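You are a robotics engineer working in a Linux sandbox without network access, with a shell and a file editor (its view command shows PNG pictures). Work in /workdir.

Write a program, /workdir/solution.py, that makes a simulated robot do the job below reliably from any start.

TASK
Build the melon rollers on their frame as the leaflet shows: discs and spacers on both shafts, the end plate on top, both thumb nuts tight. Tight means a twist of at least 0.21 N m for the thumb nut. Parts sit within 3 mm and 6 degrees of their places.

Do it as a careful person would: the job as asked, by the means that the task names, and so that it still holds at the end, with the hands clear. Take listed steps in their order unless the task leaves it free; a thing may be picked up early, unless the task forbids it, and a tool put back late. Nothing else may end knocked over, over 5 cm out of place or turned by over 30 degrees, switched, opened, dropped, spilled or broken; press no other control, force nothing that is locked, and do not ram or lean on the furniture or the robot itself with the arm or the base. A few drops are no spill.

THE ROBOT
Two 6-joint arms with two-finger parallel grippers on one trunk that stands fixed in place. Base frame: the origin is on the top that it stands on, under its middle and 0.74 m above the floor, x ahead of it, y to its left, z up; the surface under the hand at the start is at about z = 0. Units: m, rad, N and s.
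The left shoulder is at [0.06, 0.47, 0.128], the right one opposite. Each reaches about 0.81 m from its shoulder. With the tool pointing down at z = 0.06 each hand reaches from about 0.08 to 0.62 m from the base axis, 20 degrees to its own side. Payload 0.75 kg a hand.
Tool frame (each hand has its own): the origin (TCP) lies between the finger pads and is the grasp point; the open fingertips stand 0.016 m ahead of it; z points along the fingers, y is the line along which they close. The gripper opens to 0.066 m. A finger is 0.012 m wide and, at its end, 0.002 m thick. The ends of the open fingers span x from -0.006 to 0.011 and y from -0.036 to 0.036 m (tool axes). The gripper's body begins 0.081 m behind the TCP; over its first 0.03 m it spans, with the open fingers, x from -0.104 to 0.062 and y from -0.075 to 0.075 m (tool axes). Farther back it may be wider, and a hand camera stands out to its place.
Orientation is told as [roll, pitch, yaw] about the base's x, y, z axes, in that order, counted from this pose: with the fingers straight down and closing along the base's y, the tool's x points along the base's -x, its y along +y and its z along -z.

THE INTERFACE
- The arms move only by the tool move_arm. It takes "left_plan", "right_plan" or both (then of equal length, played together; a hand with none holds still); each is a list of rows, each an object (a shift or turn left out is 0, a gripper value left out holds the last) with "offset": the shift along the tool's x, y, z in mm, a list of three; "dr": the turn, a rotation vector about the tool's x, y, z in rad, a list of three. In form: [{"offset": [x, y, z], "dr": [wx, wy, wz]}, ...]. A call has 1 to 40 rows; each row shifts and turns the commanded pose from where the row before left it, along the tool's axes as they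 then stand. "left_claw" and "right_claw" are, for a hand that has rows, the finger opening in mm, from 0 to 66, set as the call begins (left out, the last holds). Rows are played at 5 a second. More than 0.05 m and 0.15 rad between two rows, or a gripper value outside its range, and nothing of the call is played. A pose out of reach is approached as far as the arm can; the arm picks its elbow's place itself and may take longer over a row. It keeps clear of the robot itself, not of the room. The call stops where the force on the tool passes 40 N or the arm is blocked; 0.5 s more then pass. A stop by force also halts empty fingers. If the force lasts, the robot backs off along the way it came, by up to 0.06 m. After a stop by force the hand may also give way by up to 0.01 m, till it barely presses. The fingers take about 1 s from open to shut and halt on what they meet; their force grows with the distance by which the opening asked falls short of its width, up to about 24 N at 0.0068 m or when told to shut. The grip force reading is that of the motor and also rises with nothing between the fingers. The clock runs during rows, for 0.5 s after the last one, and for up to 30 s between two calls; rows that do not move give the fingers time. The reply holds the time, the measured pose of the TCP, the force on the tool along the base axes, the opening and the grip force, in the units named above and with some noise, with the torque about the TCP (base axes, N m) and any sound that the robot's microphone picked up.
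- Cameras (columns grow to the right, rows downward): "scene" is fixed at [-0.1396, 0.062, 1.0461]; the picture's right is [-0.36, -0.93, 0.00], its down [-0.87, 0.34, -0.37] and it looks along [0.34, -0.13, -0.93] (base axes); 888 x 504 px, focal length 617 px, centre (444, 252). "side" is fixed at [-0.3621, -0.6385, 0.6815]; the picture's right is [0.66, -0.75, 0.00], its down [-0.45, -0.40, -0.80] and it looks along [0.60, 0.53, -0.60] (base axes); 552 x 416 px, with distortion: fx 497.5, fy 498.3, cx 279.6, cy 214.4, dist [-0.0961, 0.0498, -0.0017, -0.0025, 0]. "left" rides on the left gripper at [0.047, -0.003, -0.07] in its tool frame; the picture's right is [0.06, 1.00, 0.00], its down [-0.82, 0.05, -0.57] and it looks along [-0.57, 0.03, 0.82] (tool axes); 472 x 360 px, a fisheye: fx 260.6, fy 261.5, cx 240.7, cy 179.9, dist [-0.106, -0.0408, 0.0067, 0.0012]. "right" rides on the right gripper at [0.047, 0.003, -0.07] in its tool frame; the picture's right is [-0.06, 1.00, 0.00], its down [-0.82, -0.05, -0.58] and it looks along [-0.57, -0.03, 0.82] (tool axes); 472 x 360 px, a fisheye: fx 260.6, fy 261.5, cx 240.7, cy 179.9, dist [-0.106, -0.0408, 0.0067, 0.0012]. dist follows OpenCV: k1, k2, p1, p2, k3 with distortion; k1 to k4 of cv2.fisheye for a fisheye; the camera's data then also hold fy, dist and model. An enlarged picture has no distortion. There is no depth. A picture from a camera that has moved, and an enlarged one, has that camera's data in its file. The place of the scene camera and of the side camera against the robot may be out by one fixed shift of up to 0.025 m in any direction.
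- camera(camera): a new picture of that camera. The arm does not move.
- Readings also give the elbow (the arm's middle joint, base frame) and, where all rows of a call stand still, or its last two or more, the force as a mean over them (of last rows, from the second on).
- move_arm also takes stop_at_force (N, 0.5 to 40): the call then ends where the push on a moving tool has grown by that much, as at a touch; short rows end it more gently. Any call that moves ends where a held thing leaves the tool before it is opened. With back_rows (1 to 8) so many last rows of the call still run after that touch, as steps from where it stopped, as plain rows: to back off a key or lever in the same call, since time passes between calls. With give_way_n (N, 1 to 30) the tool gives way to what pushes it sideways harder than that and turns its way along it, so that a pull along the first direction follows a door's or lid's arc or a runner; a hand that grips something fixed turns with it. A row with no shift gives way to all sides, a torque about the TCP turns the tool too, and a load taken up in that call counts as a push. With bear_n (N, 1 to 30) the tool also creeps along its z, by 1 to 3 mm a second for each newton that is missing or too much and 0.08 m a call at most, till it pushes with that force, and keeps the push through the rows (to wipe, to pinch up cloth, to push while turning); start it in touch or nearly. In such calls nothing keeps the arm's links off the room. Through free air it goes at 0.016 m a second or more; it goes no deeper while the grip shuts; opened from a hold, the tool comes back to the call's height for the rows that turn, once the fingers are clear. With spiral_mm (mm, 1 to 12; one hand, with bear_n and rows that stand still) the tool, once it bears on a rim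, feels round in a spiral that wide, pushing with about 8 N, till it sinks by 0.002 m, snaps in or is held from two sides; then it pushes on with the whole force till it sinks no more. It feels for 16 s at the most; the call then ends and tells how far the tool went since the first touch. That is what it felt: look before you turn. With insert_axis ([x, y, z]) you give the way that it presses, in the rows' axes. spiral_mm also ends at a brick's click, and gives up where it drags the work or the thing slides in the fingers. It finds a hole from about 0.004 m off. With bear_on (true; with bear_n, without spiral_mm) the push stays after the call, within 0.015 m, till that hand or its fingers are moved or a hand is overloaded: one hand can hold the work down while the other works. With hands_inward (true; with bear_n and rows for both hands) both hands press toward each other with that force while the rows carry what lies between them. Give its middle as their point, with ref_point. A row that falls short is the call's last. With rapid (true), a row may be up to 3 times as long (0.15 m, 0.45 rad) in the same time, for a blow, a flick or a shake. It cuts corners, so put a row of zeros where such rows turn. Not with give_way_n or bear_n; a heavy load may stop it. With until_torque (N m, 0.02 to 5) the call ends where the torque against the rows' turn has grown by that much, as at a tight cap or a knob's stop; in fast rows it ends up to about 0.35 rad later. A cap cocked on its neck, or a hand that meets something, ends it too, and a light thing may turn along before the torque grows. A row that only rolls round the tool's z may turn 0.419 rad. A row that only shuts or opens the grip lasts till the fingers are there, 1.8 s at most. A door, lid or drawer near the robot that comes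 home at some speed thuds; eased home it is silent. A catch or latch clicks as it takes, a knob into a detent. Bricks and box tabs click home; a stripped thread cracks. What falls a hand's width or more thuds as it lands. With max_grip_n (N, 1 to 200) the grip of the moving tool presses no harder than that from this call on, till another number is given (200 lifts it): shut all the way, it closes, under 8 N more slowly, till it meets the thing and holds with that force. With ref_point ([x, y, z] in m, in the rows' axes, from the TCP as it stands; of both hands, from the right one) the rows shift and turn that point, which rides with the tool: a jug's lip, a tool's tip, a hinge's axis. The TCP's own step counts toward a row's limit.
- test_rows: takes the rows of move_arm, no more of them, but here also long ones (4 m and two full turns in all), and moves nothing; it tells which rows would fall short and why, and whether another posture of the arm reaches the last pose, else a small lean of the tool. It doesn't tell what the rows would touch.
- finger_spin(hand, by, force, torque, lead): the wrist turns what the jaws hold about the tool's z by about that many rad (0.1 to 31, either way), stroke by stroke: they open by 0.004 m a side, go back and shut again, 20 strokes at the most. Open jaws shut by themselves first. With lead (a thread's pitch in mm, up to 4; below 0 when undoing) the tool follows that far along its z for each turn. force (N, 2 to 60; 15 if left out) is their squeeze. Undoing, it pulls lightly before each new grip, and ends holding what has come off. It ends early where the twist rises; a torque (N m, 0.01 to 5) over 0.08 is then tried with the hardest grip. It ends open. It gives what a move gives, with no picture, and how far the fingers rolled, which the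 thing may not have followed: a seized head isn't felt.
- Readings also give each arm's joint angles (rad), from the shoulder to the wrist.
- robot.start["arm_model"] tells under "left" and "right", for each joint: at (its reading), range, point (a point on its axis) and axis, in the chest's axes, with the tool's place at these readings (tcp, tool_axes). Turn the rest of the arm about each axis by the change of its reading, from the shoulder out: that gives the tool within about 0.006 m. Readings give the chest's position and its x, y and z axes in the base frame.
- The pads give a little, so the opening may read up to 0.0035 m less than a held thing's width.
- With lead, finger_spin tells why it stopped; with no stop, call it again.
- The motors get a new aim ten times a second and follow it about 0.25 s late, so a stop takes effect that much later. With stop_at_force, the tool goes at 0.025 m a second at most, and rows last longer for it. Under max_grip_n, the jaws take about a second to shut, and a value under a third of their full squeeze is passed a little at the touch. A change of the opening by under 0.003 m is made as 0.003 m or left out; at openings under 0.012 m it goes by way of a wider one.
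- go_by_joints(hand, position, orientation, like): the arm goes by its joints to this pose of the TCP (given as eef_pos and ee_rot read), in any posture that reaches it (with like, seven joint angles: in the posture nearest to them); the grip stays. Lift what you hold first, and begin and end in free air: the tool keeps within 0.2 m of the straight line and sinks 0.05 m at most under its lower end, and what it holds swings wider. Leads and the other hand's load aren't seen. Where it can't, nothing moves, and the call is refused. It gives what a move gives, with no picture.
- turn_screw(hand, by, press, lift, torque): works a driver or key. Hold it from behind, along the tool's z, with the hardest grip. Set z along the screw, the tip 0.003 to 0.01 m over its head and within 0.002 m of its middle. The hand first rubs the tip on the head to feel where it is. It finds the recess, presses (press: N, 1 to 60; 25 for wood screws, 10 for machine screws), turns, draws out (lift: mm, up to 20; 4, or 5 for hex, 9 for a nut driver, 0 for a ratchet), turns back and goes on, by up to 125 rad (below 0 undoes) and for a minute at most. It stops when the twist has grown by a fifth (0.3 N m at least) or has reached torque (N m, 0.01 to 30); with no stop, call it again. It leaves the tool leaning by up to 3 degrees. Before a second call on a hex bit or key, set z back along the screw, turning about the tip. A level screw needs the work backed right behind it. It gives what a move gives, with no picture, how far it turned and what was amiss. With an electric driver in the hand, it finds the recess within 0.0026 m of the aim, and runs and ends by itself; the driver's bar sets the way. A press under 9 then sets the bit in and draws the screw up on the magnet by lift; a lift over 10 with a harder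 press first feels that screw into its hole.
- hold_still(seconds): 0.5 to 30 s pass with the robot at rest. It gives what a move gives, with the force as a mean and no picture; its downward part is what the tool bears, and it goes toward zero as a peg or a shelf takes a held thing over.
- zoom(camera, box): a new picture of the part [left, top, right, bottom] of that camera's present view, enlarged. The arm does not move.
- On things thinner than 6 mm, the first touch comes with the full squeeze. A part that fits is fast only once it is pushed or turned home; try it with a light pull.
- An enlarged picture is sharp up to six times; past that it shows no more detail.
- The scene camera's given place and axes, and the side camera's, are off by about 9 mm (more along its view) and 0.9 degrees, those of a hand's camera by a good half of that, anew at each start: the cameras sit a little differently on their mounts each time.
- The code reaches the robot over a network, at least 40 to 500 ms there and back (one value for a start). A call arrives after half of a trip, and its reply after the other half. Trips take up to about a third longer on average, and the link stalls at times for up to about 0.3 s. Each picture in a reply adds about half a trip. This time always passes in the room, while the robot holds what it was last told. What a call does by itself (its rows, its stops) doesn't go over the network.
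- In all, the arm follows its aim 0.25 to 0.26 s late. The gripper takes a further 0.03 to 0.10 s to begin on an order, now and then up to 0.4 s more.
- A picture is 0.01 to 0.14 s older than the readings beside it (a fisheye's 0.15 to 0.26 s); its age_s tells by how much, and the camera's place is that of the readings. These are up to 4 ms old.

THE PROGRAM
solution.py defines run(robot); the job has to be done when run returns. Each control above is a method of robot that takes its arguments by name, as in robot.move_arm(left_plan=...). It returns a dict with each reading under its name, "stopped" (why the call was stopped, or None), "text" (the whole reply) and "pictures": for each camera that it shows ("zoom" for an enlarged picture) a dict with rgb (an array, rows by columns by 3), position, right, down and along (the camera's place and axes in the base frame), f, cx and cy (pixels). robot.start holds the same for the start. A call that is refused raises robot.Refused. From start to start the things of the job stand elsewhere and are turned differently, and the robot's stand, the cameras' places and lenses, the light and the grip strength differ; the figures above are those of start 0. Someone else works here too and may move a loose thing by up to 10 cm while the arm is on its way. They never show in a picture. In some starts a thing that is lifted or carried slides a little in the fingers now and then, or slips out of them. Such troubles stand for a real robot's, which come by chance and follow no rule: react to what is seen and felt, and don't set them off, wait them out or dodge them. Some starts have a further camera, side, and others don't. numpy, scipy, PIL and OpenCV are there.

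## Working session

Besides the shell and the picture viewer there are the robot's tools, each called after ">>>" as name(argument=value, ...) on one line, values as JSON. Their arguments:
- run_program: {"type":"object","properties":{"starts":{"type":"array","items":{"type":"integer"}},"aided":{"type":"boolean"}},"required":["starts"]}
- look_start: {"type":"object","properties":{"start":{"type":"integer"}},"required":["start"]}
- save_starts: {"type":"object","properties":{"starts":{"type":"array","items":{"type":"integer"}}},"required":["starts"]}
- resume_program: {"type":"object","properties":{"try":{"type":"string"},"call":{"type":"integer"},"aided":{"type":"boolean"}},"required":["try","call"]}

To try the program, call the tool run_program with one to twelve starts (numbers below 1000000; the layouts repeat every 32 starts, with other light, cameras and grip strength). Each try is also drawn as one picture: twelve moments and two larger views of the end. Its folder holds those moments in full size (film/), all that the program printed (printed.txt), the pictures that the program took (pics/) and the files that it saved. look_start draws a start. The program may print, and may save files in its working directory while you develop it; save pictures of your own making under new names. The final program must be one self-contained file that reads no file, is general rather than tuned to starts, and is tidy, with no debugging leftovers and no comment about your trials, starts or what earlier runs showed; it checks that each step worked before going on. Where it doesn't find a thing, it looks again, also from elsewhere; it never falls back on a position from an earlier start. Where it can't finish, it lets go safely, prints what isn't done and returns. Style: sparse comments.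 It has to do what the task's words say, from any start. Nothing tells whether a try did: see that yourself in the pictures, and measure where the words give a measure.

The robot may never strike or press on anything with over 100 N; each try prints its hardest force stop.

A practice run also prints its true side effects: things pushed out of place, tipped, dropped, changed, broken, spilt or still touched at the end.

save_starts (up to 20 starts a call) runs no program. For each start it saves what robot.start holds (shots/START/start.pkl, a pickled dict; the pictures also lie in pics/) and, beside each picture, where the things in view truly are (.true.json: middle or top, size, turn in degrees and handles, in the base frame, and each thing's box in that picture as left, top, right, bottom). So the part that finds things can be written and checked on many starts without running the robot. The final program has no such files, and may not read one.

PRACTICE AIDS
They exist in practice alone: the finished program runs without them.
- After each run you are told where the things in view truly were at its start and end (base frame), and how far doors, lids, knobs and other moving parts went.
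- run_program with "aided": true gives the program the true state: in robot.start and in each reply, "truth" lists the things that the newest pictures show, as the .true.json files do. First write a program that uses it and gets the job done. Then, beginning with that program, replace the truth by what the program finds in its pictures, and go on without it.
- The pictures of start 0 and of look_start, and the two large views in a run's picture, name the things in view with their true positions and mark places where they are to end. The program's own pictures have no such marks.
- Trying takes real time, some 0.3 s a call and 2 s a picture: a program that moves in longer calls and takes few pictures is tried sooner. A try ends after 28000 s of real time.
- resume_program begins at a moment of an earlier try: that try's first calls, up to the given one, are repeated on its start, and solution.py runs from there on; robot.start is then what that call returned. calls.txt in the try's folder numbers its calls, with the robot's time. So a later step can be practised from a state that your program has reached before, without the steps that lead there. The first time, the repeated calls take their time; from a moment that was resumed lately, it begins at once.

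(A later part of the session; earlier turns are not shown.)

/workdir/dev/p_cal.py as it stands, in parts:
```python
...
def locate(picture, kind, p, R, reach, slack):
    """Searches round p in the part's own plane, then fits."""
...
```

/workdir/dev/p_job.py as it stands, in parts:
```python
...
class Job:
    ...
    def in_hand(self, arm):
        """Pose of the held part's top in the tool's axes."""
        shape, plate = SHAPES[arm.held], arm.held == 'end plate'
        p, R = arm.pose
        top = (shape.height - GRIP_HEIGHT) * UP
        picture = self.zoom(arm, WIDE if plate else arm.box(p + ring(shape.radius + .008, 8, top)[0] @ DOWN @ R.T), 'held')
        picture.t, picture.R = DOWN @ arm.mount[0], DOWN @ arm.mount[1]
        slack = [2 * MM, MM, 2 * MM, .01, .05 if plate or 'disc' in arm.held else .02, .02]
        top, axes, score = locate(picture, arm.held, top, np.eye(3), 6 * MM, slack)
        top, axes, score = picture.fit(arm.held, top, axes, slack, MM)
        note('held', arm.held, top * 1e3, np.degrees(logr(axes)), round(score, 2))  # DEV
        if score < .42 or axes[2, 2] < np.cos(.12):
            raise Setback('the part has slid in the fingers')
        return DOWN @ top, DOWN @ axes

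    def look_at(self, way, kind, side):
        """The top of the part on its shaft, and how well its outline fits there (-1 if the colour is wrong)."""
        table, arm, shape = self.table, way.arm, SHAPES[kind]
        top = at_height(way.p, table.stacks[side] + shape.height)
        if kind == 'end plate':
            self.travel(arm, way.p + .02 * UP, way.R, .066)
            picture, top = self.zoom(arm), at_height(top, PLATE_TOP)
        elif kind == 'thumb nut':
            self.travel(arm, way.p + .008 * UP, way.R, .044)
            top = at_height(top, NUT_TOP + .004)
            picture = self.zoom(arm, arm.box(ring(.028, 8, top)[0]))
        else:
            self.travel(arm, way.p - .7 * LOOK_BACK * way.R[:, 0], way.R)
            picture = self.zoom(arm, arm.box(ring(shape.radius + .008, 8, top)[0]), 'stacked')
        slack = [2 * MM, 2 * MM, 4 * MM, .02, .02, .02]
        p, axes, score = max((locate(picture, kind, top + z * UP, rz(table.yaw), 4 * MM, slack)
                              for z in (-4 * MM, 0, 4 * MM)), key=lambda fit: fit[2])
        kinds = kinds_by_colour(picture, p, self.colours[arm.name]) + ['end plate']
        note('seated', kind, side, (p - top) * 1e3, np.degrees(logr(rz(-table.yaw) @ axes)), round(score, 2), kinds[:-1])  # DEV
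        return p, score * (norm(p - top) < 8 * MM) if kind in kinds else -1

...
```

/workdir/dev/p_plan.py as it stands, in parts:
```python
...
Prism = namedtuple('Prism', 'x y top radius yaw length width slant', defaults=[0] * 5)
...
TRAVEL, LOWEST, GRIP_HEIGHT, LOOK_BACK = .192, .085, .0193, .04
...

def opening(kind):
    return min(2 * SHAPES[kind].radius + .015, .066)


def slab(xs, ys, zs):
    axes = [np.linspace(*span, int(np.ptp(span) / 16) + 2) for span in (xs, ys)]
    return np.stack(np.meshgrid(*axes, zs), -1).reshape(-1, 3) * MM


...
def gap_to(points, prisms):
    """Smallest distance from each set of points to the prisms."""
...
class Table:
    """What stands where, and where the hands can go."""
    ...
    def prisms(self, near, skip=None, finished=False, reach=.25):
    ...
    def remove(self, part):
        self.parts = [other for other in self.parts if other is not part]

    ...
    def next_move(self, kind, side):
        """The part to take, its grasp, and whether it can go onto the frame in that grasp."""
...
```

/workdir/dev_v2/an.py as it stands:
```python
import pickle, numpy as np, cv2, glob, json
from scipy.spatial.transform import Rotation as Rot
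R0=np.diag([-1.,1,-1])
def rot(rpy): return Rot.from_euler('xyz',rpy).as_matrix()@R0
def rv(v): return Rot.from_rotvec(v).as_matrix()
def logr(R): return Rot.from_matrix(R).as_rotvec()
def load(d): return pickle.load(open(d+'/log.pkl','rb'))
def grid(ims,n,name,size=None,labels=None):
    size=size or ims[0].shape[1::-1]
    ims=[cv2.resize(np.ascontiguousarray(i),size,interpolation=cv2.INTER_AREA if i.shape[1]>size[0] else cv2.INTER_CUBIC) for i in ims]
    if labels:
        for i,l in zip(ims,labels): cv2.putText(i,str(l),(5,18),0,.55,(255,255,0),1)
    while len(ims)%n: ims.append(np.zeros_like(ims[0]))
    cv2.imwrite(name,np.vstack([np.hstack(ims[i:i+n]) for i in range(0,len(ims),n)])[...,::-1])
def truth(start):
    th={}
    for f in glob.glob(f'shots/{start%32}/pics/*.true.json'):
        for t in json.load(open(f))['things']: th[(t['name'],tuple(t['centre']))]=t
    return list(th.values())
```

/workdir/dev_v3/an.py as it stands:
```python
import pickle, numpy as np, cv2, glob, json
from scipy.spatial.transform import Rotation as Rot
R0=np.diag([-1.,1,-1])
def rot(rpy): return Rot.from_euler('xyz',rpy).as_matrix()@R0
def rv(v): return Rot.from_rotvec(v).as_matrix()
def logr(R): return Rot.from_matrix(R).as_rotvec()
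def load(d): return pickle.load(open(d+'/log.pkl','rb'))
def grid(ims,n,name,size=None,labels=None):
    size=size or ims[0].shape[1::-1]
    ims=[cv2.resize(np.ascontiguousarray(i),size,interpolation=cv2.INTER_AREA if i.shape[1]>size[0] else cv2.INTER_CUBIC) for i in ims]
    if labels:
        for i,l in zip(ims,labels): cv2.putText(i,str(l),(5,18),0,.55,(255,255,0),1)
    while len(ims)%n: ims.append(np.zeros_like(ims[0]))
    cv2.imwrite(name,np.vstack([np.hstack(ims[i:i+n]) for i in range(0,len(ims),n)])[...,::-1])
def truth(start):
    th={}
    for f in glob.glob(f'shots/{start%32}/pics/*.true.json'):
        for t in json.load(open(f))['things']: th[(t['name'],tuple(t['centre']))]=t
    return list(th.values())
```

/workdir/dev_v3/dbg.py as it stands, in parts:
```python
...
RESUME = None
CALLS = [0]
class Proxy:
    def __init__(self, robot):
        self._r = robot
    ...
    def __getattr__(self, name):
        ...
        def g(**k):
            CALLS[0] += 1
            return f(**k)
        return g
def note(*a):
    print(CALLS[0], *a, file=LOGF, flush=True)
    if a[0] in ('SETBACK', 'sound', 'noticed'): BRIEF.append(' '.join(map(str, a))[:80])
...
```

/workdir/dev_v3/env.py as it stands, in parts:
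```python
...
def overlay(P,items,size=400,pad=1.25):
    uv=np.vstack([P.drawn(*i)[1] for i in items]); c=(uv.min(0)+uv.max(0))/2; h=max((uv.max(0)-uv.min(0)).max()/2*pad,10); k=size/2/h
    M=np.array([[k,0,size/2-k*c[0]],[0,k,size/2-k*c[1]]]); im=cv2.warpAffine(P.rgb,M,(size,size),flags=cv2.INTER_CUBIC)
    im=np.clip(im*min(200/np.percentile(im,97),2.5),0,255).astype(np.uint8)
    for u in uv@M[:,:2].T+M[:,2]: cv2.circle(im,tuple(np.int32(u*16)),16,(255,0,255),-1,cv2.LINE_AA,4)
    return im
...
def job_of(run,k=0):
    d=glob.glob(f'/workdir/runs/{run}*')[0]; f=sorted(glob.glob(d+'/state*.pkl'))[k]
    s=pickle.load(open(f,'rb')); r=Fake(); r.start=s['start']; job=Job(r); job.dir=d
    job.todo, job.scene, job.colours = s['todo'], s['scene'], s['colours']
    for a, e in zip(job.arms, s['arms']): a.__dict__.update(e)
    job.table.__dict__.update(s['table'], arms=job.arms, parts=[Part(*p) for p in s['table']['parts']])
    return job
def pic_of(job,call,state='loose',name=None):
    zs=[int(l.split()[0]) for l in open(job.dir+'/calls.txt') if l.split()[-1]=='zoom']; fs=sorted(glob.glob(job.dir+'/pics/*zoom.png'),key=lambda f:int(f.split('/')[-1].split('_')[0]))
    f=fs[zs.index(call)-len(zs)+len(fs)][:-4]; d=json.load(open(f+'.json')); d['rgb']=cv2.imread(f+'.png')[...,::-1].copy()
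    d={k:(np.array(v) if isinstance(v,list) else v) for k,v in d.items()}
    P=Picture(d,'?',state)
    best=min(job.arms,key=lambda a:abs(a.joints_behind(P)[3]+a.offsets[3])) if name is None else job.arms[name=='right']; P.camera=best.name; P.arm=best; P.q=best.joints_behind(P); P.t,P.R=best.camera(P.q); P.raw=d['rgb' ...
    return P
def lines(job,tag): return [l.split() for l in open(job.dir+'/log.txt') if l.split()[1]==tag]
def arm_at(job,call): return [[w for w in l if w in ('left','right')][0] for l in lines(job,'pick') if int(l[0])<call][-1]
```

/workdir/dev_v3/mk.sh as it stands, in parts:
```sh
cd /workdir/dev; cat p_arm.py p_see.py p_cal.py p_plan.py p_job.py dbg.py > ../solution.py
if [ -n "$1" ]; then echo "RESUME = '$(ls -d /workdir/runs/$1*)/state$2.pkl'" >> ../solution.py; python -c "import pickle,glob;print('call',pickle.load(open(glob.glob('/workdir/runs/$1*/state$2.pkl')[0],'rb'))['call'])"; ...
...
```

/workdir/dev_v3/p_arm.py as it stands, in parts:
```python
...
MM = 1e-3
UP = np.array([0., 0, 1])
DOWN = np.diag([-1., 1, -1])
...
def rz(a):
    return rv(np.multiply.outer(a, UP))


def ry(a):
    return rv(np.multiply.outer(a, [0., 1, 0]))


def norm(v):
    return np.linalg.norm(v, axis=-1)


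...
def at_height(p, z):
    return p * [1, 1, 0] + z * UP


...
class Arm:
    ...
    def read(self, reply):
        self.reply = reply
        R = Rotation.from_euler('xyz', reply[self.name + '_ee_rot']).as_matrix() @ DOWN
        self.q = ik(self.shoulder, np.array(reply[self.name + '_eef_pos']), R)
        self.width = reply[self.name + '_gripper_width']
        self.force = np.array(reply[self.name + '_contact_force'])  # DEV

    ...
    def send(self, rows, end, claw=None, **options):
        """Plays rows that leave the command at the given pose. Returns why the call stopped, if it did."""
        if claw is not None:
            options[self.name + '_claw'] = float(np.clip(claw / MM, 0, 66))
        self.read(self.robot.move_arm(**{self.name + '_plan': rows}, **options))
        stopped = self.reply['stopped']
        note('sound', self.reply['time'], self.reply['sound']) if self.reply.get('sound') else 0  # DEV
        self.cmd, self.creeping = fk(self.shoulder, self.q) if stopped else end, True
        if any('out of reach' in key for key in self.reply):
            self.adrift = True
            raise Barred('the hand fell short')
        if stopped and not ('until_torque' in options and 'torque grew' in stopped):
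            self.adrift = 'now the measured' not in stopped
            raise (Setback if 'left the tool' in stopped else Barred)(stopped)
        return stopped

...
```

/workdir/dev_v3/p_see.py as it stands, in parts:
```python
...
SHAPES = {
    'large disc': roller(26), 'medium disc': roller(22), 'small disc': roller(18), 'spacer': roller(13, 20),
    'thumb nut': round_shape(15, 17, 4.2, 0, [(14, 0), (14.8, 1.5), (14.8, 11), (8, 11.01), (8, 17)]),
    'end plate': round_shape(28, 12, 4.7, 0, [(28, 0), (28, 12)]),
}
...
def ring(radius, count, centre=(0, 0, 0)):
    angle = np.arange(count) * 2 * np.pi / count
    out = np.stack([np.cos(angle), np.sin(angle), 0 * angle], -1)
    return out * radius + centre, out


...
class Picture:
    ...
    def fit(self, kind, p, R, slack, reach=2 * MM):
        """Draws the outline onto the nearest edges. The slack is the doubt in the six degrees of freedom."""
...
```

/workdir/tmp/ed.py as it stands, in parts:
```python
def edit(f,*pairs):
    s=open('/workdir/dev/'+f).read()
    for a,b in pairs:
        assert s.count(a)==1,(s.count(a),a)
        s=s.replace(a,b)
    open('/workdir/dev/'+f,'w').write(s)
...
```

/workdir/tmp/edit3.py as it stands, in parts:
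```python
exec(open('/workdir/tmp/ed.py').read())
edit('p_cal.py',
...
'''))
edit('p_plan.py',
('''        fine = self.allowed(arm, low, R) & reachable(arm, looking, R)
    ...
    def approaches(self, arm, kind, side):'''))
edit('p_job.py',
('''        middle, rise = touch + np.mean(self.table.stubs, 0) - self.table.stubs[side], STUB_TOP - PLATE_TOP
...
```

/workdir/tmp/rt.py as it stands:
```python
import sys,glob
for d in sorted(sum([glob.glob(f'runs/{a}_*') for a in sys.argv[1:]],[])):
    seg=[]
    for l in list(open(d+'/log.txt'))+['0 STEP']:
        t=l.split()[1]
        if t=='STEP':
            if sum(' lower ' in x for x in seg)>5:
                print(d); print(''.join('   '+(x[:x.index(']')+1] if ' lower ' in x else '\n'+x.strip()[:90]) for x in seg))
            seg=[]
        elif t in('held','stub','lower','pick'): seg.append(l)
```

```bash
cd /workdir; grep -l " sound" runs/*/log.txt | head; grep -h " sound" runs/*/log.txt | head -5; awk '$1>=672 && $1<=690' runs/034_start29/log.txt | cut -c1-120;  cat > tmp/t33.py <<'EOF'
exec(open('/workdir/dev/env.py').read())
ims=[]
for run,c in (('034_start18',633),('033_start12',754),('034_start29',682),('034_start18',660)):
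    job=job_of(run,-1); name=arm_at(job,c); P=pic_of(job,c,'held',name=name); arm=P.arm
    P.t, P.R = DOWN @ arm.mount[0], DOWN @ arm.mount[1]
    kind=[l for l in lines(job,'held') if int(l[0])==c][0]; kind=' '.join(kind[2:4]); shape=SHAPES[kind]
    slack = [2 * MM, MM, 2 * MM, .01, .05, .02]; res=[]
    for pitch in np.arange(-.24,.25,.04):
        top = (shape.height - GRIP_HEIGHT) * UP
        top, axes, score = locate(P, kind, top, ry(pitch), 6 * MM, slack)
        top, axes, score = P.fit(kind, top, axes, slack, MM)
        res.append((round(score,2),round(pitch,2),top*1e3,np.degrees(logr(axes)),top,axes))
    b=max(res,key=first); print(run,c,kind,[float(r[0]) for r in res],b[:4])
    ims.append(overlay(P,[(kind,b[4],b[5])],pad=1.05))
grid(ims,4,'tmp/a.png',(400,400),[633,754,682,660])
EOF
python tmp/t33.py
```

```text
677 at [ 0.2  0.9 -0.5] [-2.6  9.5 -2.5]
678 grip 0.0452 31.1
682 creep [-0.5  0.6 -0.2]
682 held large disc [ 2.4  0.1 -7.6] [-0.2  7.8  0.1] 0.82
682 SETBACK 1125.9 the part has slid in the fingers
682 put [140.  80.  17.]
685 creep [-0.6  1.   0.1]
690 pick 1140.2 large disc left [140.  80.  17.] lean 0 cost 0.0
034_start18 633 end plate [0.24, 0.25, 0.27, 0.26, 0.34, 0.43, 0.39, 0.7, 0.86, 0.57, 0.3, 0.32, 0.3] (np.float64(0.86), np.float64(0.08), array([ -0.87,   0.07, -11.37]), array([-0.02,  0.34,  0.04]))
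033_start12 754 end plate [0.24, 0.28, 0.25, 0.28, 0.27, 0.27, 0.32, 0.32, 0.86, 0.58, 0.86, 0.24, 0.19] (np.float64(0.86), np.float64(0.08), array([  0.1 ,   0.17, -14.2 ]), array([0.19, 0.6 , 0.07]))
034_start29 682 large disc [0.39, 0.82, 0.82, 0.82, 0.82, 0.82, 0.82, 0.37, 0.82, 0.82, 0.44, 0.82, 0.82] (np.float64(0.82), np.float64(-0.2), array([ 2.4 ,  0.08, -7.59]), array([-0.16,  7.8 ,  0.08]))
034_start18 660 end plate [0.2, 0.23, 0.26, 0.37, 0.64, 0.85, 0.68, 0.84, 0.85, 0.56, 0.45, 0.2, 0.17] (np.float64(0.85), np.float64(-0.04), array([-0.48,  0.1 , -9.84]), array([-0.17,  0.08,  0.19]))
```

View /workdir/tmp/a.png

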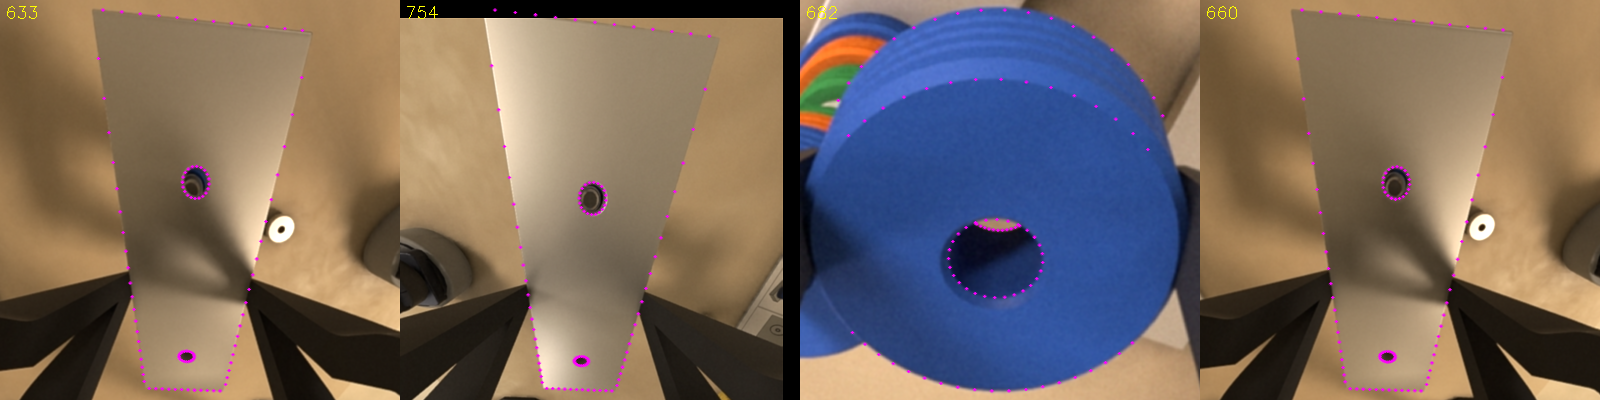

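```bash
cd /workdir; python tmp/rt.py 034 | sed 's/ lower / /g; s/  */ /g' | grep -v "^ *$"; cat > tmp/t34.py <<'EOF'
exec(open('/workdir/dev/env.py').read())
from multiprocessing import Pool
def work(run):
    job=job_of(run,-1); out=[]
    for l in lines(job,'held'):
        c=int(l[0]); name=arm_at(job,c); P=pic_of(job,c,'held',name=name); arm=P.arm
        P.t, P.R = DOWN @ arm.mount[0], DOWN @ arm.mount[1]
        kind=' '.join(l[2:4]) if l[2]!='spacer' else 'spacer'; shape=SHAPES[kind]
        slack = [2 * MM, MM, 2 * MM, .01, .05 if kind=='end plate' or 'disc' in kind else .02, .02]; res=[]
        for dz in (0,-3,-6,3):
            top = (shape.height - GRIP_HEIGHT+dz*MM) * UP
            top, axes, score = locate(P, kind, top, np.eye(3), 6 * MM, slack)
            top, axes, score = P.fit(kind, top, axes, slack, MM)
            res.append((score,dz,top*1e3,np.degrees(logr(axes)),(top-shape.height*axes[:,2])*1e3))
        b=max(res,key=first); a=res[0]
        if norm((a[4]-b[4])[:2])>.4: out.append(f'{run[4:]} {c} {kind} {a[0]:.2f} {a[2]} {a[3][1]:.1f} -> {b[0]:.2f} dz {b[1]} {b[2]} {b[3][1]:.1f} foot {(a[4]-b[4])}')
    return out
with Pool(2) as p:
    for o in p.map(work,[os.path.basename(d) for d in sorted(glob.glob('runs/03[34]_*'))]): print('\n'.join(o)) if o else 0
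EOF
timeout 550 python tmp/t34.py
```

```text
runs/034_start21
221 pick 349.5 medium disc left [177. 131.5 17. ] lean 0 cost 0.0 
237 held medium disc [ 0.6 0. -4. ] [-0.1 0. -0.1] 0.84 
238 stub 1 [ 0. 0.4 -0.1] 0.91 244 [ 0.7 -1.2 -10.2] 250 [-0.4 1. -0.4] 256 [ 0.1 -0.5 -0.8] 262 [-0.4 0.7 -0.5] 267 [ 0.4 -0.6 -0.7] 273 [ 0.6 1.1 -0.7] 276 [-0.4 0.6 -0.6] 280 [-0.6 -0.1 -9.9]
runs/034_start21
692 pick 1171.7 large disc left [203.4 -34.1 17. ] lean 0 cost 2.2 
712 held large disc [ 1.9 0.1 -0.9] [ 0.2 -0.1 0.1] 0.87 
713 stub 1 [ 0.9 -0.2 0.1] 0.94 719 [ 0.2 0.1 -7.1] 722 [-0.6 1. -0.9] 728 [-0.4 0.9 -0.7] 734 [-0.9 0.4 -0.4] 737 [-0.1 0. -0.8] 741 [ 0.1 1.2 -0.6] 747 [-0.8 1.2 -0.7] 753 [-0.4 -0.2 -0.6] 759 [-0.5 -0.9 -0.6] 764 [-0.1 0.9 -0.8] 
768 held large disc [ 1.3 -0.1 -0.2] [ 0.2 -0.5 -0. ] 0.64 
769 stub 1 [ 0.1 -0.5 0.3] 0.94 775 [ 0.8 -0.3 -12.6] 777 [-0.1 0.7 0. ] 783 [-0. 1. 0.] 788 [-0.2 -0.9 -0.1] 792 [ 0.1 -0.1 -0.1] 796 [ -0.6 0.3 -11.7]
runs/034_start23
114 pick 68.2 large disc left [337.8 346.3 17. ] lean 0 cost 0.0 
129 held large disc [ 0.4 0.1 -2.3] [ 0.3 -0.3 0.1] 0.87 
130 stub 1 [-2. -2. -0.4] 0.91 135 [-0.2 0.6 -9.5] 139 [ 0.6 -0.5 -1.9] 141 [-0.5 0.4 -1.4] 144 [-0.4 0.6 -1.3] 147 [-0.2 0.3 -1.5] 149 [-0.6 0.6 -1.5] 153 [-0.2 0.3 -1.4] 158 [ -0. 0.4 -10.2]
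runs/034_start23
398 pick 642.8 small disc right [ 399.7 -102.7 17. ] lean 0 cost 0.0 
417 pick 599.5 small disc left [120. 40. 17.] lean 0 cost 0.1 
433 held small disc [ 1.8 0.2 -2.6] [0.4 0. 0.4] 0.85 
434 stub 1 [ 0.4 -1.1 -0.2] 0.92 438 [-0.4 1.5 -8.9] 444 [-0.2 0.7 -1.2] 447 [-0.2 0.6 -1.2] 453 [-0.1 -0.1 -3.3] 459 [ 0.3 0.7 -1.3] 462 [ 1.1 -0. -11.6]
runs/034_start23
468 pick 747.3 medium disc left [392.3 243.6 17. ] lean 0 cost 0.0 
484 held medium disc [ 0.5 0. -3.3] [-0.1 0. -0.3] 0.91 
485 stub 0 [-2.3 1.4 -0.3] 0.94 491 [ 0.3 0.3 -10.2] 496 [-0.5 0.7 -1.3] 501 [ 0.1 0.4 -1.4] 503 [-0.2 0.4 -1.3] 505 [-0.3 -0.1 -1.4] 507 [ 0.4 0.3 -3.8] 511 [ 0.1 0.2 -2. ] 517 [-0.7 0.4 -9.2]
runs/034_start29
80 pick 73.3 large disc left [282.3 442.4 17. ] lean 0 cost 0.0 
94 held large disc [ 0.6 0.2 -3.8] [ 0.4 -0.2 0.2] 0.85 
95 stub 0 [-1.2 0.1 0.4] 0.88 99 [ 0.2 -0.3 -8.4] 101 [-0.3 0.4 -1. ] 106 [-0.6 0.7 -0.6] 108 [-0.4 0.6 -0.7] 111 [ 0.2 0.3 -0.7] 116 [ 1.2 0.6 -11.2]
runs/034_start31
562 pick 858.3 large disc left [236.6 192.7 17. ] lean 0 cost 0.1 
581 held large disc [ 0.9 0.2 -4.1] [-0.3 -0.4 -0. ] 0.82 
582 stub 1 [0.2 0.6 0.4] 0.92 584 [ -0.3 -1.1 -10.8] 589 [ 0. -1.2 -0.7] 594 [-1.1 -0.6 -3.8] 598 [ 0.1 -0.7 -0.5] 600 [ 0.2 0.2 -0.7] 605 [ -0.8 0.3 -10.2]
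start12 754 end plate 0.32 [ 0.04 -1.95 -9.18] -2.4 -> 0.86 dz -6 [  0.11   0.16 -14.2 ] 0.6 foot [ 0.56 -2.16  5.03]
start9 625 end plate 0.66 [ 1.64 -0.26 -6.07] -0.3 -> 0.75 dz 3 [ 0.52 -0.21 -5.64] -0.6 foot [ 1.06 -0.12 -0.43]
start18 633 end plate 0.39 [-4.7  -1.4  -7.25] 1.4 -> 0.86 dz -3 [ -0.86   0.07 -11.37] 0.3 foot [-4.06 -1.45  4.12]
start18 660 end plate 0.68 [-1.22  0.05 -9.76] -0.3 -> 0.86 dz -3 [-0.47  0.09 -9.84] 0.1 foot [-0.67 -0.01  0.08]
start26 667 end plate 0.67 [-0.35  0.12 -5.33] 0.0 -> 0.87 dz 3 [-1.77  0.16 -4.74] -0.3 foot [ 1.35 -0.   -0.59]
```

```bash
cd /workdir; cat > tmp/edit4.py <<'EOF'
exec(open('/workdir/tmp/ed.py').read())
edit('p_job.py',
('''        top, axes, score = locate(picture, arm.held, top, np.eye(3), 6 * MM, slack)
        top, axes, score = picture.fit(arm.held, top, axes, slack, MM)
''','''        rough = [locate(picture, arm.held, top + z * MM * UP, np.eye(3), 6 * MM, slack) for z in (3, 0, -3, -6)]
        top, axes, score = max((picture.fit(arm.held, *fit[:2], slack, MM) for fit in rough), key=last)
'''),
("for z in (-4 * MM, 0, 4 * MM)), key=lambda fit: fit[2])","for z in (-4 * MM, 0, 4 * MM)), key=last)"))
edit('p_plan.py',('''def opening(kind):''','''def last(items):
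    return items[-1]


def opening(kind):'''))
edit('p_arm.py',("        note('sound', self.reply['time'], self.reply['sound']) if self.reply.get('sound') else 0  # DEV\n",""))
edit('dbg.py',("            return f(**k)\n","""            r = f(**k)
            if isinstance(r, dict):
                odd = {key: str(v)[:150] for key, v in r.items() if key not in self.start and key not in ('stopped', 'text', 'pictures') and (key not in SEEN or 'sound' in key or 'hear' in key)}
                SEEN.update(odd)
                if odd: note('keys', odd)
                if any(w in r['text'] for w in ('thud', 'crack', 'click', 'sound')): note('sound', r['text'][-150:].replace('\\n', ' '))
            return r
"""),("CALLS = [0]\n","CALLS = [0]\nSEEN = set()\n"))
EOF
python tmp/edit4.py; cat > tmp/t35.py <<'EOF'
exec(open('/workdir/dev/env.py').read())
from multiprocessing import Pool
def work(run):
    rng=np.random.default_rng(len(run)+int(run[9:])); bad=[];n=0
    for k in range(0,16):
        job=job_of(run,k); t=job.table; t.jig=Prism(*t.jig); t.robot=Table(job.arms).robot
        kind,side=job.todo[0]; part=[p for p in t.parts if p.kind==kind]; part=part[rng.integers(len(part))]
        for _ in range(3):
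            t.remove(part)
            for _ in range(200):
                a=rng.uniform(0,6.28); q=part._replace(p=part.p+rng.uniform(.04,.1)*np.r_[np.cos(a),np.sin(a),0],yaw=part.yaw+rng.uniform(-.5,.5))
                rim=slab((-78,78),(-28,28),[0])@rz(q.yaw).T if kind=='end plate' else ring(SHAPES[kind].radius,12)[0]
                if gap_to((at_height(q.p,0)+rim)[None],t.prisms(q.p,reach=1))[0]>.008 and q.p[0]<t.centre[0]+.27 and q.p[0]>-.03: break
            keep=t.parts; t.parts=[p for p in keep if p.kind!=kind]+[p._replace(tilt=1e-9) for p in keep if p.kind==kind]+[q]
            n+=1
            if t.next_move(kind,side) is None:
                t.parts=[q]; alone=t.next_move(kind,side) is not None
                bad.append((run[4:],k+1,kind,(q.p[:2]*1e3).round().tolist(),'ok alone' if alone else 'unreachable'))
            t.parts=keep+[part]
    return n,bad
with Pool(2) as p: R=p.map(work,[os.path.basename(d) for d in sorted(glob.glob('runs/03[34]_*'))])
print(sum(r[0] for r in R)); [print(b) for r in R for b in r[1]]
EOF
timeout 570 python tmp/t35.py
```

```text
960
('start15', 14, 'end plate', [502.0, 32.0], 'unreachable')
('start25', 14, 'end plate', [500.0, -73.0], 'unreachable')
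('start30', 14, 'end plate', [512.0, 2.0], 'unreachable')
```

```bash
cd /workdir; ls; ls dev; wc -l dev/*.py; cat dev/mk.sh
```

```text
dev
dev_v1
dev_v2
dev_v3
pics
runs
shots
solution.py
start0
tmp
an.py
ba.py
ba2.py
dbg.py
e1.py
e10.py
e11.py
e12.py
e13.py
e2.py
e3.py
e4.py
e5.py
e6.py
e7.py
e8.py
e9.py
env.py
fr.py
fr2.py
geo.py
kin.py
lib0.py
mk.sh
p_arm.py
p_cal.py
p_job.py
p_plan.py
p_see.py
pz.py
sc.py
sh.py
vis0.py
    19 dev/an.py
    44 dev/ba.py
    44 dev/ba2.py
    48 dev/dbg.py
    22 dev/e1.py
    21 dev/e10.py
    49 dev/e11.py
    38 dev/e12.py
    33 dev/e13.py
    18 dev/e2.py
    18 dev/e3.py
    34 dev/e4.py
    35 dev/e5.py
    36 dev/e6.py
    20 dev/e7.py
    26 dev/e8.py
    58 dev/e9.py
    30 dev/env.py
    33 dev/fr.py
    29 dev/fr2.py
    21 dev/geo.py
    40 dev/kin.py
    41 dev/lib0.py
   268 dev/p_arm.py
   220 dev/p_cal.py
   529 dev/p_job.py
   282 dev/p_plan.py
   171 dev/p_see.py
     5 dev/pz.py
    21 dev/sc.py
     5 dev/sh.py
    51 dev/vis0.py
  2309 total
cd /workdir/dev; cat p_arm.py p_see.py p_cal.py p_plan.py p_job.py dbg.py > ../solution.py
if [ -n "$1" ]; then echo "RESUME = '$(ls -d /workdir/runs/$1*)/state$2.pkl'" >> ../solution.py; python -c "import pickle,glob;print('call',pickle.load(open(glob.glob('/workdir/runs/$1*/state$2.pkl')[0],'rb'))['call'])"; fi
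if [ -n "$3" ]; then echo "$3" >> ../solution.py; fi
python -c "compile(open('/workdir/solution.py').read(),'s','exec')"
```

```bash
cd /workdir; cat dev/p_arm.py
```

```text
from collections import namedtuple
from contextlib import suppress
from copy import copy
from itertools import combinations

import cv2
import numpy as np
from scipy import ndimage as ndi
from scipy.optimize import least_squares
from scipy.spatial.transform import Rotation

MM = 1e-3
UP = np.array([0., 0, 1])
DOWN = np.diag([-1., 1, -1])
UPPER, BEND, FORE, HAND = .306, .1957, .3, .1997
LIMITS = np.array([[-2.9, 2.9], [-1.7, 1.15], [.5, 2.95], [-1.4, 1.4], [.4, 2.08], [-2.85, 2.85]])


class Setback(Exception):
    """A step went wrong; the job looks again and retries."""


class Barred(Setback):
    """The hand could not get there."""


def rv(v):
    return Rotation.from_rotvec(v).as_matrix()


def logr(R):
    return Rotation.from_matrix(R).as_rotvec()


def rz(a):
    return rv(np.multiply.outer(a, UP))


def ry(a):
    return rv(np.multiply.outer(a, [0., 1, 0]))


def norm(v):
    return np.linalg.norm(v, axis=-1)


def unit(v):
    return v / (norm(v)[..., None] + 1e-12)


def wrap(a, period=2 * np.pi):
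    return (a + period / 2) % period - period / 2


def heading(v):
    return np.arctan2(v[..., 1], v[..., 0])


def at_height(p, z):
    return p * [1, 1, 0] + z * UP


def tr(R):
    return np.swapaxes(R, -1, -2)


def camera_pose(data):
    u, _, v = np.linalg.svd(np.array([data['right'], data['down'], data['along']]).T)
    return np.array(data['position'], float), u @ v


def fk(shoulder, q):
    a, b, e, r, p, w = np.moveaxis(q, -1, 0)
    R = rz(a) @ ry(b + e) @ rz(r) @ ry(p) @ rz(w)
    h = UPPER * np.sin(b + BEND) + FORE * np.sin(b + e)
    v = UPPER * np.cos(b + BEND) + FORE * np.cos(b + e)
    return shoulder + np.stack([h * np.cos(a), h * np.sin(a), v], -1) + HAND * R[..., 2], R


def ik(shoulder, p, R):
    d = p - HAND * R[..., 2] - shoulder
    a = np.arctan2(d[..., 1], d[..., 0])
    bend = np.arccos(np.clip((norm(d) ** 2 - UPPER ** 2 - FORE ** 2) / (2 * UPPER * FORE), -1, 1))
    b = np.arctan2(norm(d[..., :2]), d[..., 2]) - np.arctan2(FORE * np.sin(bend), UPPER + FORE * np.cos(bend))
    W = tr(rz(a) @ ry(b + bend)) @ R
    return np.stack([a, b - BEND, bend + BEND, np.arctan2(W[..., 1, 2], W[..., 0, 2]),
                     np.arccos(np.clip(W[..., 2, 2], -1, 1)), np.arctan2(W[..., 2, 1], -W[..., 2, 0])], -1)


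def gravity(q):
    """Rough gravity torques (N m) on shoulder and elbow."""
    elbow = 3.7 * np.sin(q[..., 1] + q[..., 2]) + .5 * np.sin(q[..., 1] + q[..., 2] + q[..., 4])
    return elbow + 6 * np.sin(q[..., 1] + BEND), elbow


class Arm:
    """One arm. Poses are true ones: the readings corrected by the joint offsets found from pictures."""

    def __init__(self, robot, name):
        self.robot, self.name = robot, name
        start = robot.start
        self.shoulder = np.array(start['chest position']) + start['arm_model'][name]['point'][1]
        self.offsets = np.zeros(6)
        self.lens = start['pictures'][name]
        self.held, self.lean, self.axis = None, 0., None
        self.adrift = self.creeping = False
        self.read(start)
        (p, R), (t, C) = self.pose, camera_pose(start['pictures'][name])
        self.mount = self.told_mount = (t - p) @ R, R.T @ C
        self.lag = np.zeros((6, 2))
        self.lag_cov = np.tile(np.diag([.005, .003]) ** 2, (6, 1, 1))
        self.cmd = fk(self.shoulder, self.q + self.lead(self.q, 0))

    def read(self, reply):
        self.reply = reply
        R = Rotation.from_euler('xyz', reply[self.name + '_ee_rot']).as_matrix() @ DOWN
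        self.q = ik(self.shoulder, np.array(reply[self.name + '_eef_pos']), R)
        self.width = reply[self.name + '_gripper_width']
        self.force = np.array(reply[self.name + '_contact_force'])  # DEV

    @property
    def pose(self):
        return fk(self.shoulder, self.q + self.offsets)

    def joints_behind(self, picture):
        t, C = picture.told
        R = C @ self.told_mount[1].T
        return ik(self.shoulder, t - R @ self.told_mount[0], R)

    def camera(self, q):
        p, R = fk(self.shoulder, q + self.offsets)
        return p + R @ self.mount[0], R @ self.mount[1]

    def box(self, points):
        """The part of the hand's fisheye picture that shows the points."""
        (t, C), lens = self.camera(self.q), self.lens
        x = unit((points - t) @ C)
        angle = np.arccos(x[:, 2:])
        bent = angle * np.polyval(np.r_[lens['dist'][::-1], 1], angle ** 2)
        uv = unit(x[:, :2]) * bent * [lens['f'], lens['fy']] + [lens['cx'], lens['cy']]
        size = np.array(lens['rgb'].shape[1::-1])
        low = np.clip(uv.min(0), 0, size - 60)
        return np.r_[low, np.clip(uv.max(0), low + 60, size)].round().astype(int).tolist()

    def joints(self, p, R):
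        return ik(self.shoulder, np.asarray(p, float), R) - self.offsets

    def lead(self, q, way):
        """How far the command must lead the joints to overcome sag and friction."""
        shoulder, elbow = gravity(q)
        sag, friction = np.zeros(q.shape), np.zeros(q.shape) + [.003, .007, .007, .002, .004, .004]
        sag[..., 1], sag[..., 2] = -.0028 * shoulder, -.001 * elbow
        friction[..., 1] += .0016 * abs(shoulder)
        return sag + self.lag[:, 0] + way * np.maximum(friction + self.lag[:, 1], 0)

    def learn(self, goal, way, travel):
        for j in range(6):
            P = self.lag_cov[j]
            P += np.diag([.001 ** 2 + (.004 * min(travel, 1)) ** 2, .0004 ** 2 + (.001 * min(travel, 1)) ** 2])
            if abs(way[j]) > .5:
                H = np.array([1, way[j]])
                gain = P @ H / (H @ P @ H + .0012 ** 2)
                self.lag[j] += gain * np.clip(goal[j] - self.q[j], -.02, .02)
                P -= np.outer(gain, H @ P)
        self.lag[:, 1] = np.clip(self.lag[:, 1], -.005, .008)

    def send(self, rows, end, claw=None, **options):
        """Plays rows that leave the command at the given pose. Returns why the call stopped, if it did."""
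        if claw is not None:
            options[self.name + '_claw'] = float(np.clip(claw / MM, 0, 66))
        self.read(self.robot.move_arm(**{self.name + '_plan': rows}, **options))
        stopped = self.reply['stopped']
        self.cmd, self.creeping = fk(self.shoulder, self.q) if stopped else end, True
        if any('out of reach' in key for key in self.reply):
            self.adrift = True
            raise Barred('the hand fell short')
        if stopped and not ('until_torque' in options and 'torque grew' in stopped):
            self.adrift = 'now the measured' not in stopped
            raise (Setback if 'left the tool' in stopped else Barred)(stopped)
        return stopped

    def settle(self):
        if self.creeping:
            self.read(self.robot.hold_still(seconds=.5))
            self.creeping = False

    def rebase(self):
        """Makes the commanded pose known again after a stop."""
        p, R = fk(self.shoulder, self.q)
        angles = Rotation.from_matrix(R @ DOWN).as_euler('xyz')
        self.adrift = False
        self.read(self.robot.go_by_joints(hand=self.name, position=p.tolist(), orientation=angles.tolist(),
                                          like=list(self.reply[self.name + '_joint angles'])))
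        self.cmd = p, R

    def rows(self, poses):
        rows, (p0, R0) = [], self.cmd
        for p, R in poses:
            n = int(max(norm(p - p0) / .0495, norm(logr(R0.T @ R)) / .148)) + 1
            turn, shift = logr(R0.T @ R) / n, (p - p0) / n
            for _ in range(n):
                row = {'offset': (R0.T @ shift / MM).tolist(), 'dr': turn.tolist()}
                p0, R0 = p0 + shift, R0 @ rv(turn)
                rows.append((row, (p0, R0)))
        return rows

    def follow(self, path, claw=None, free=True):
        """Leads the joints along the path, with the friction fed forward."""
        path = np.array(path)
        steps = np.diff(np.vstack([self.q, path]), axis=0)
        ways = np.clip(steps * len(path) ** .5 / .0015, -1, 1)
        aims = list(path + self.lead(path, ways))
        rows = self.rows([fk(self.shoulder, q) for q in aims + [aims[-1], path[-1] + self.lead(path[-1], 0)]])
        for i in range(0, len(rows), 40):
            self.send([row for row, _ in rows[i:i + 40]], rows[i:i + 40][-1][1], claw)
        if free and abs(path[-1] - self.q).max() > .08:
            self.adrift = True
            raise Setback('the hand did not arrive')
        if free:
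            self.learn(path[-1], ways[-1], abs(steps).sum(0).max())

    def sweep(self, q, claw=None):
        """Moves all joints evenly, but keeps the tool from sinking below the lower end of its way."""
        change, start, end = q - self.q, self.pose[0], fk(self.shoulder, q + self.offsets)[0]
        n = int(max(abs(change[[0, 3, 4, 5]]).max() / .13 + 2 * abs(change[0]), norm(end - start) / .04)) + 2
        p, R = fk(self.shoulder, self.q + self.offsets + np.r_[.4, np.arange(1, n), n - .4, n][:, None] / n * change)
        note('dip', round((min(start[2], end[2]) - p[:, 2].min()) * 1e3)) if p[:, 2].min() < min(start[2], end[2]) - .005 else 0  # DEV
        p[:, 2] = np.maximum(p[:, 2], min(start[2], end[2]))
        self.follow(self.joints(p, R), claw)

    def line(self, p, R, step=.04):
        """Joint path that takes the TCP straight to the pose."""
        p0, R0 = self.pose
        turn = logr(R0.T @ R)
        n = int(max(norm(p - p0) / step, norm(turn) / .13)) + 1
        s = np.arange(1, n + 1)[:, None] / n
        if n > 3:
            s = np.r_[[[.4 / n]], s[:-1], [[1 - .4 / n]], [[1]]]
        return self.joints(p0 + s * (p - p0), R0 @ rv(s * turn))

    def go(self, p, R, step=.04, within=None, free=True):
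        self.follow(self.line(p, R, step), free=free)
        for _ in range(4 if within else 0):
            if norm((self.pose[0] - p) * [1, 1, .4]) < within:
                break
            self.follow([self.joints(p, R)], free=free)

    def check(self, p, R):
        rows = [row for row, _ in self.rows([fk(self.shoulder, q) for q in self.line(p, R)])]
        if self.name + ' hand would fall short' in self.robot.test_rows(**{self.name + '_plan': rows}):
            raise Barred('the hand would fall short')

    def let_down(self):
        """Sinks until the hand or its load meets something."""
        p, R = self.cmd
        rows = self.rows([(p - UP * max(self.pose[0][2] - .02, 0), R)])
        with suppress(Barred):
            self.send([row for row, _ in rows], rows[-1][1], stop_at_force=18)

    def grip(self, width):
        self.send([{'offset': [0, 0, 0]}] * 2, self.cmd, width)

    def roll(self, angle, step=.4, lead=0., **options):
        """Turns the last joint alone; the tool advances by the lead in each full turn."""
        n, (p, R) = int(abs(angle) / step) + 1, self.cmd
        advance = lead * angle / (2 * np.pi)
        return self.send([{'offset': [0, 0, advance / n / MM], 'dr': [0, 0, angle / n]}] * n,
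                         (p + advance * R[:, 2], R @ rz(angle)), **options)
```

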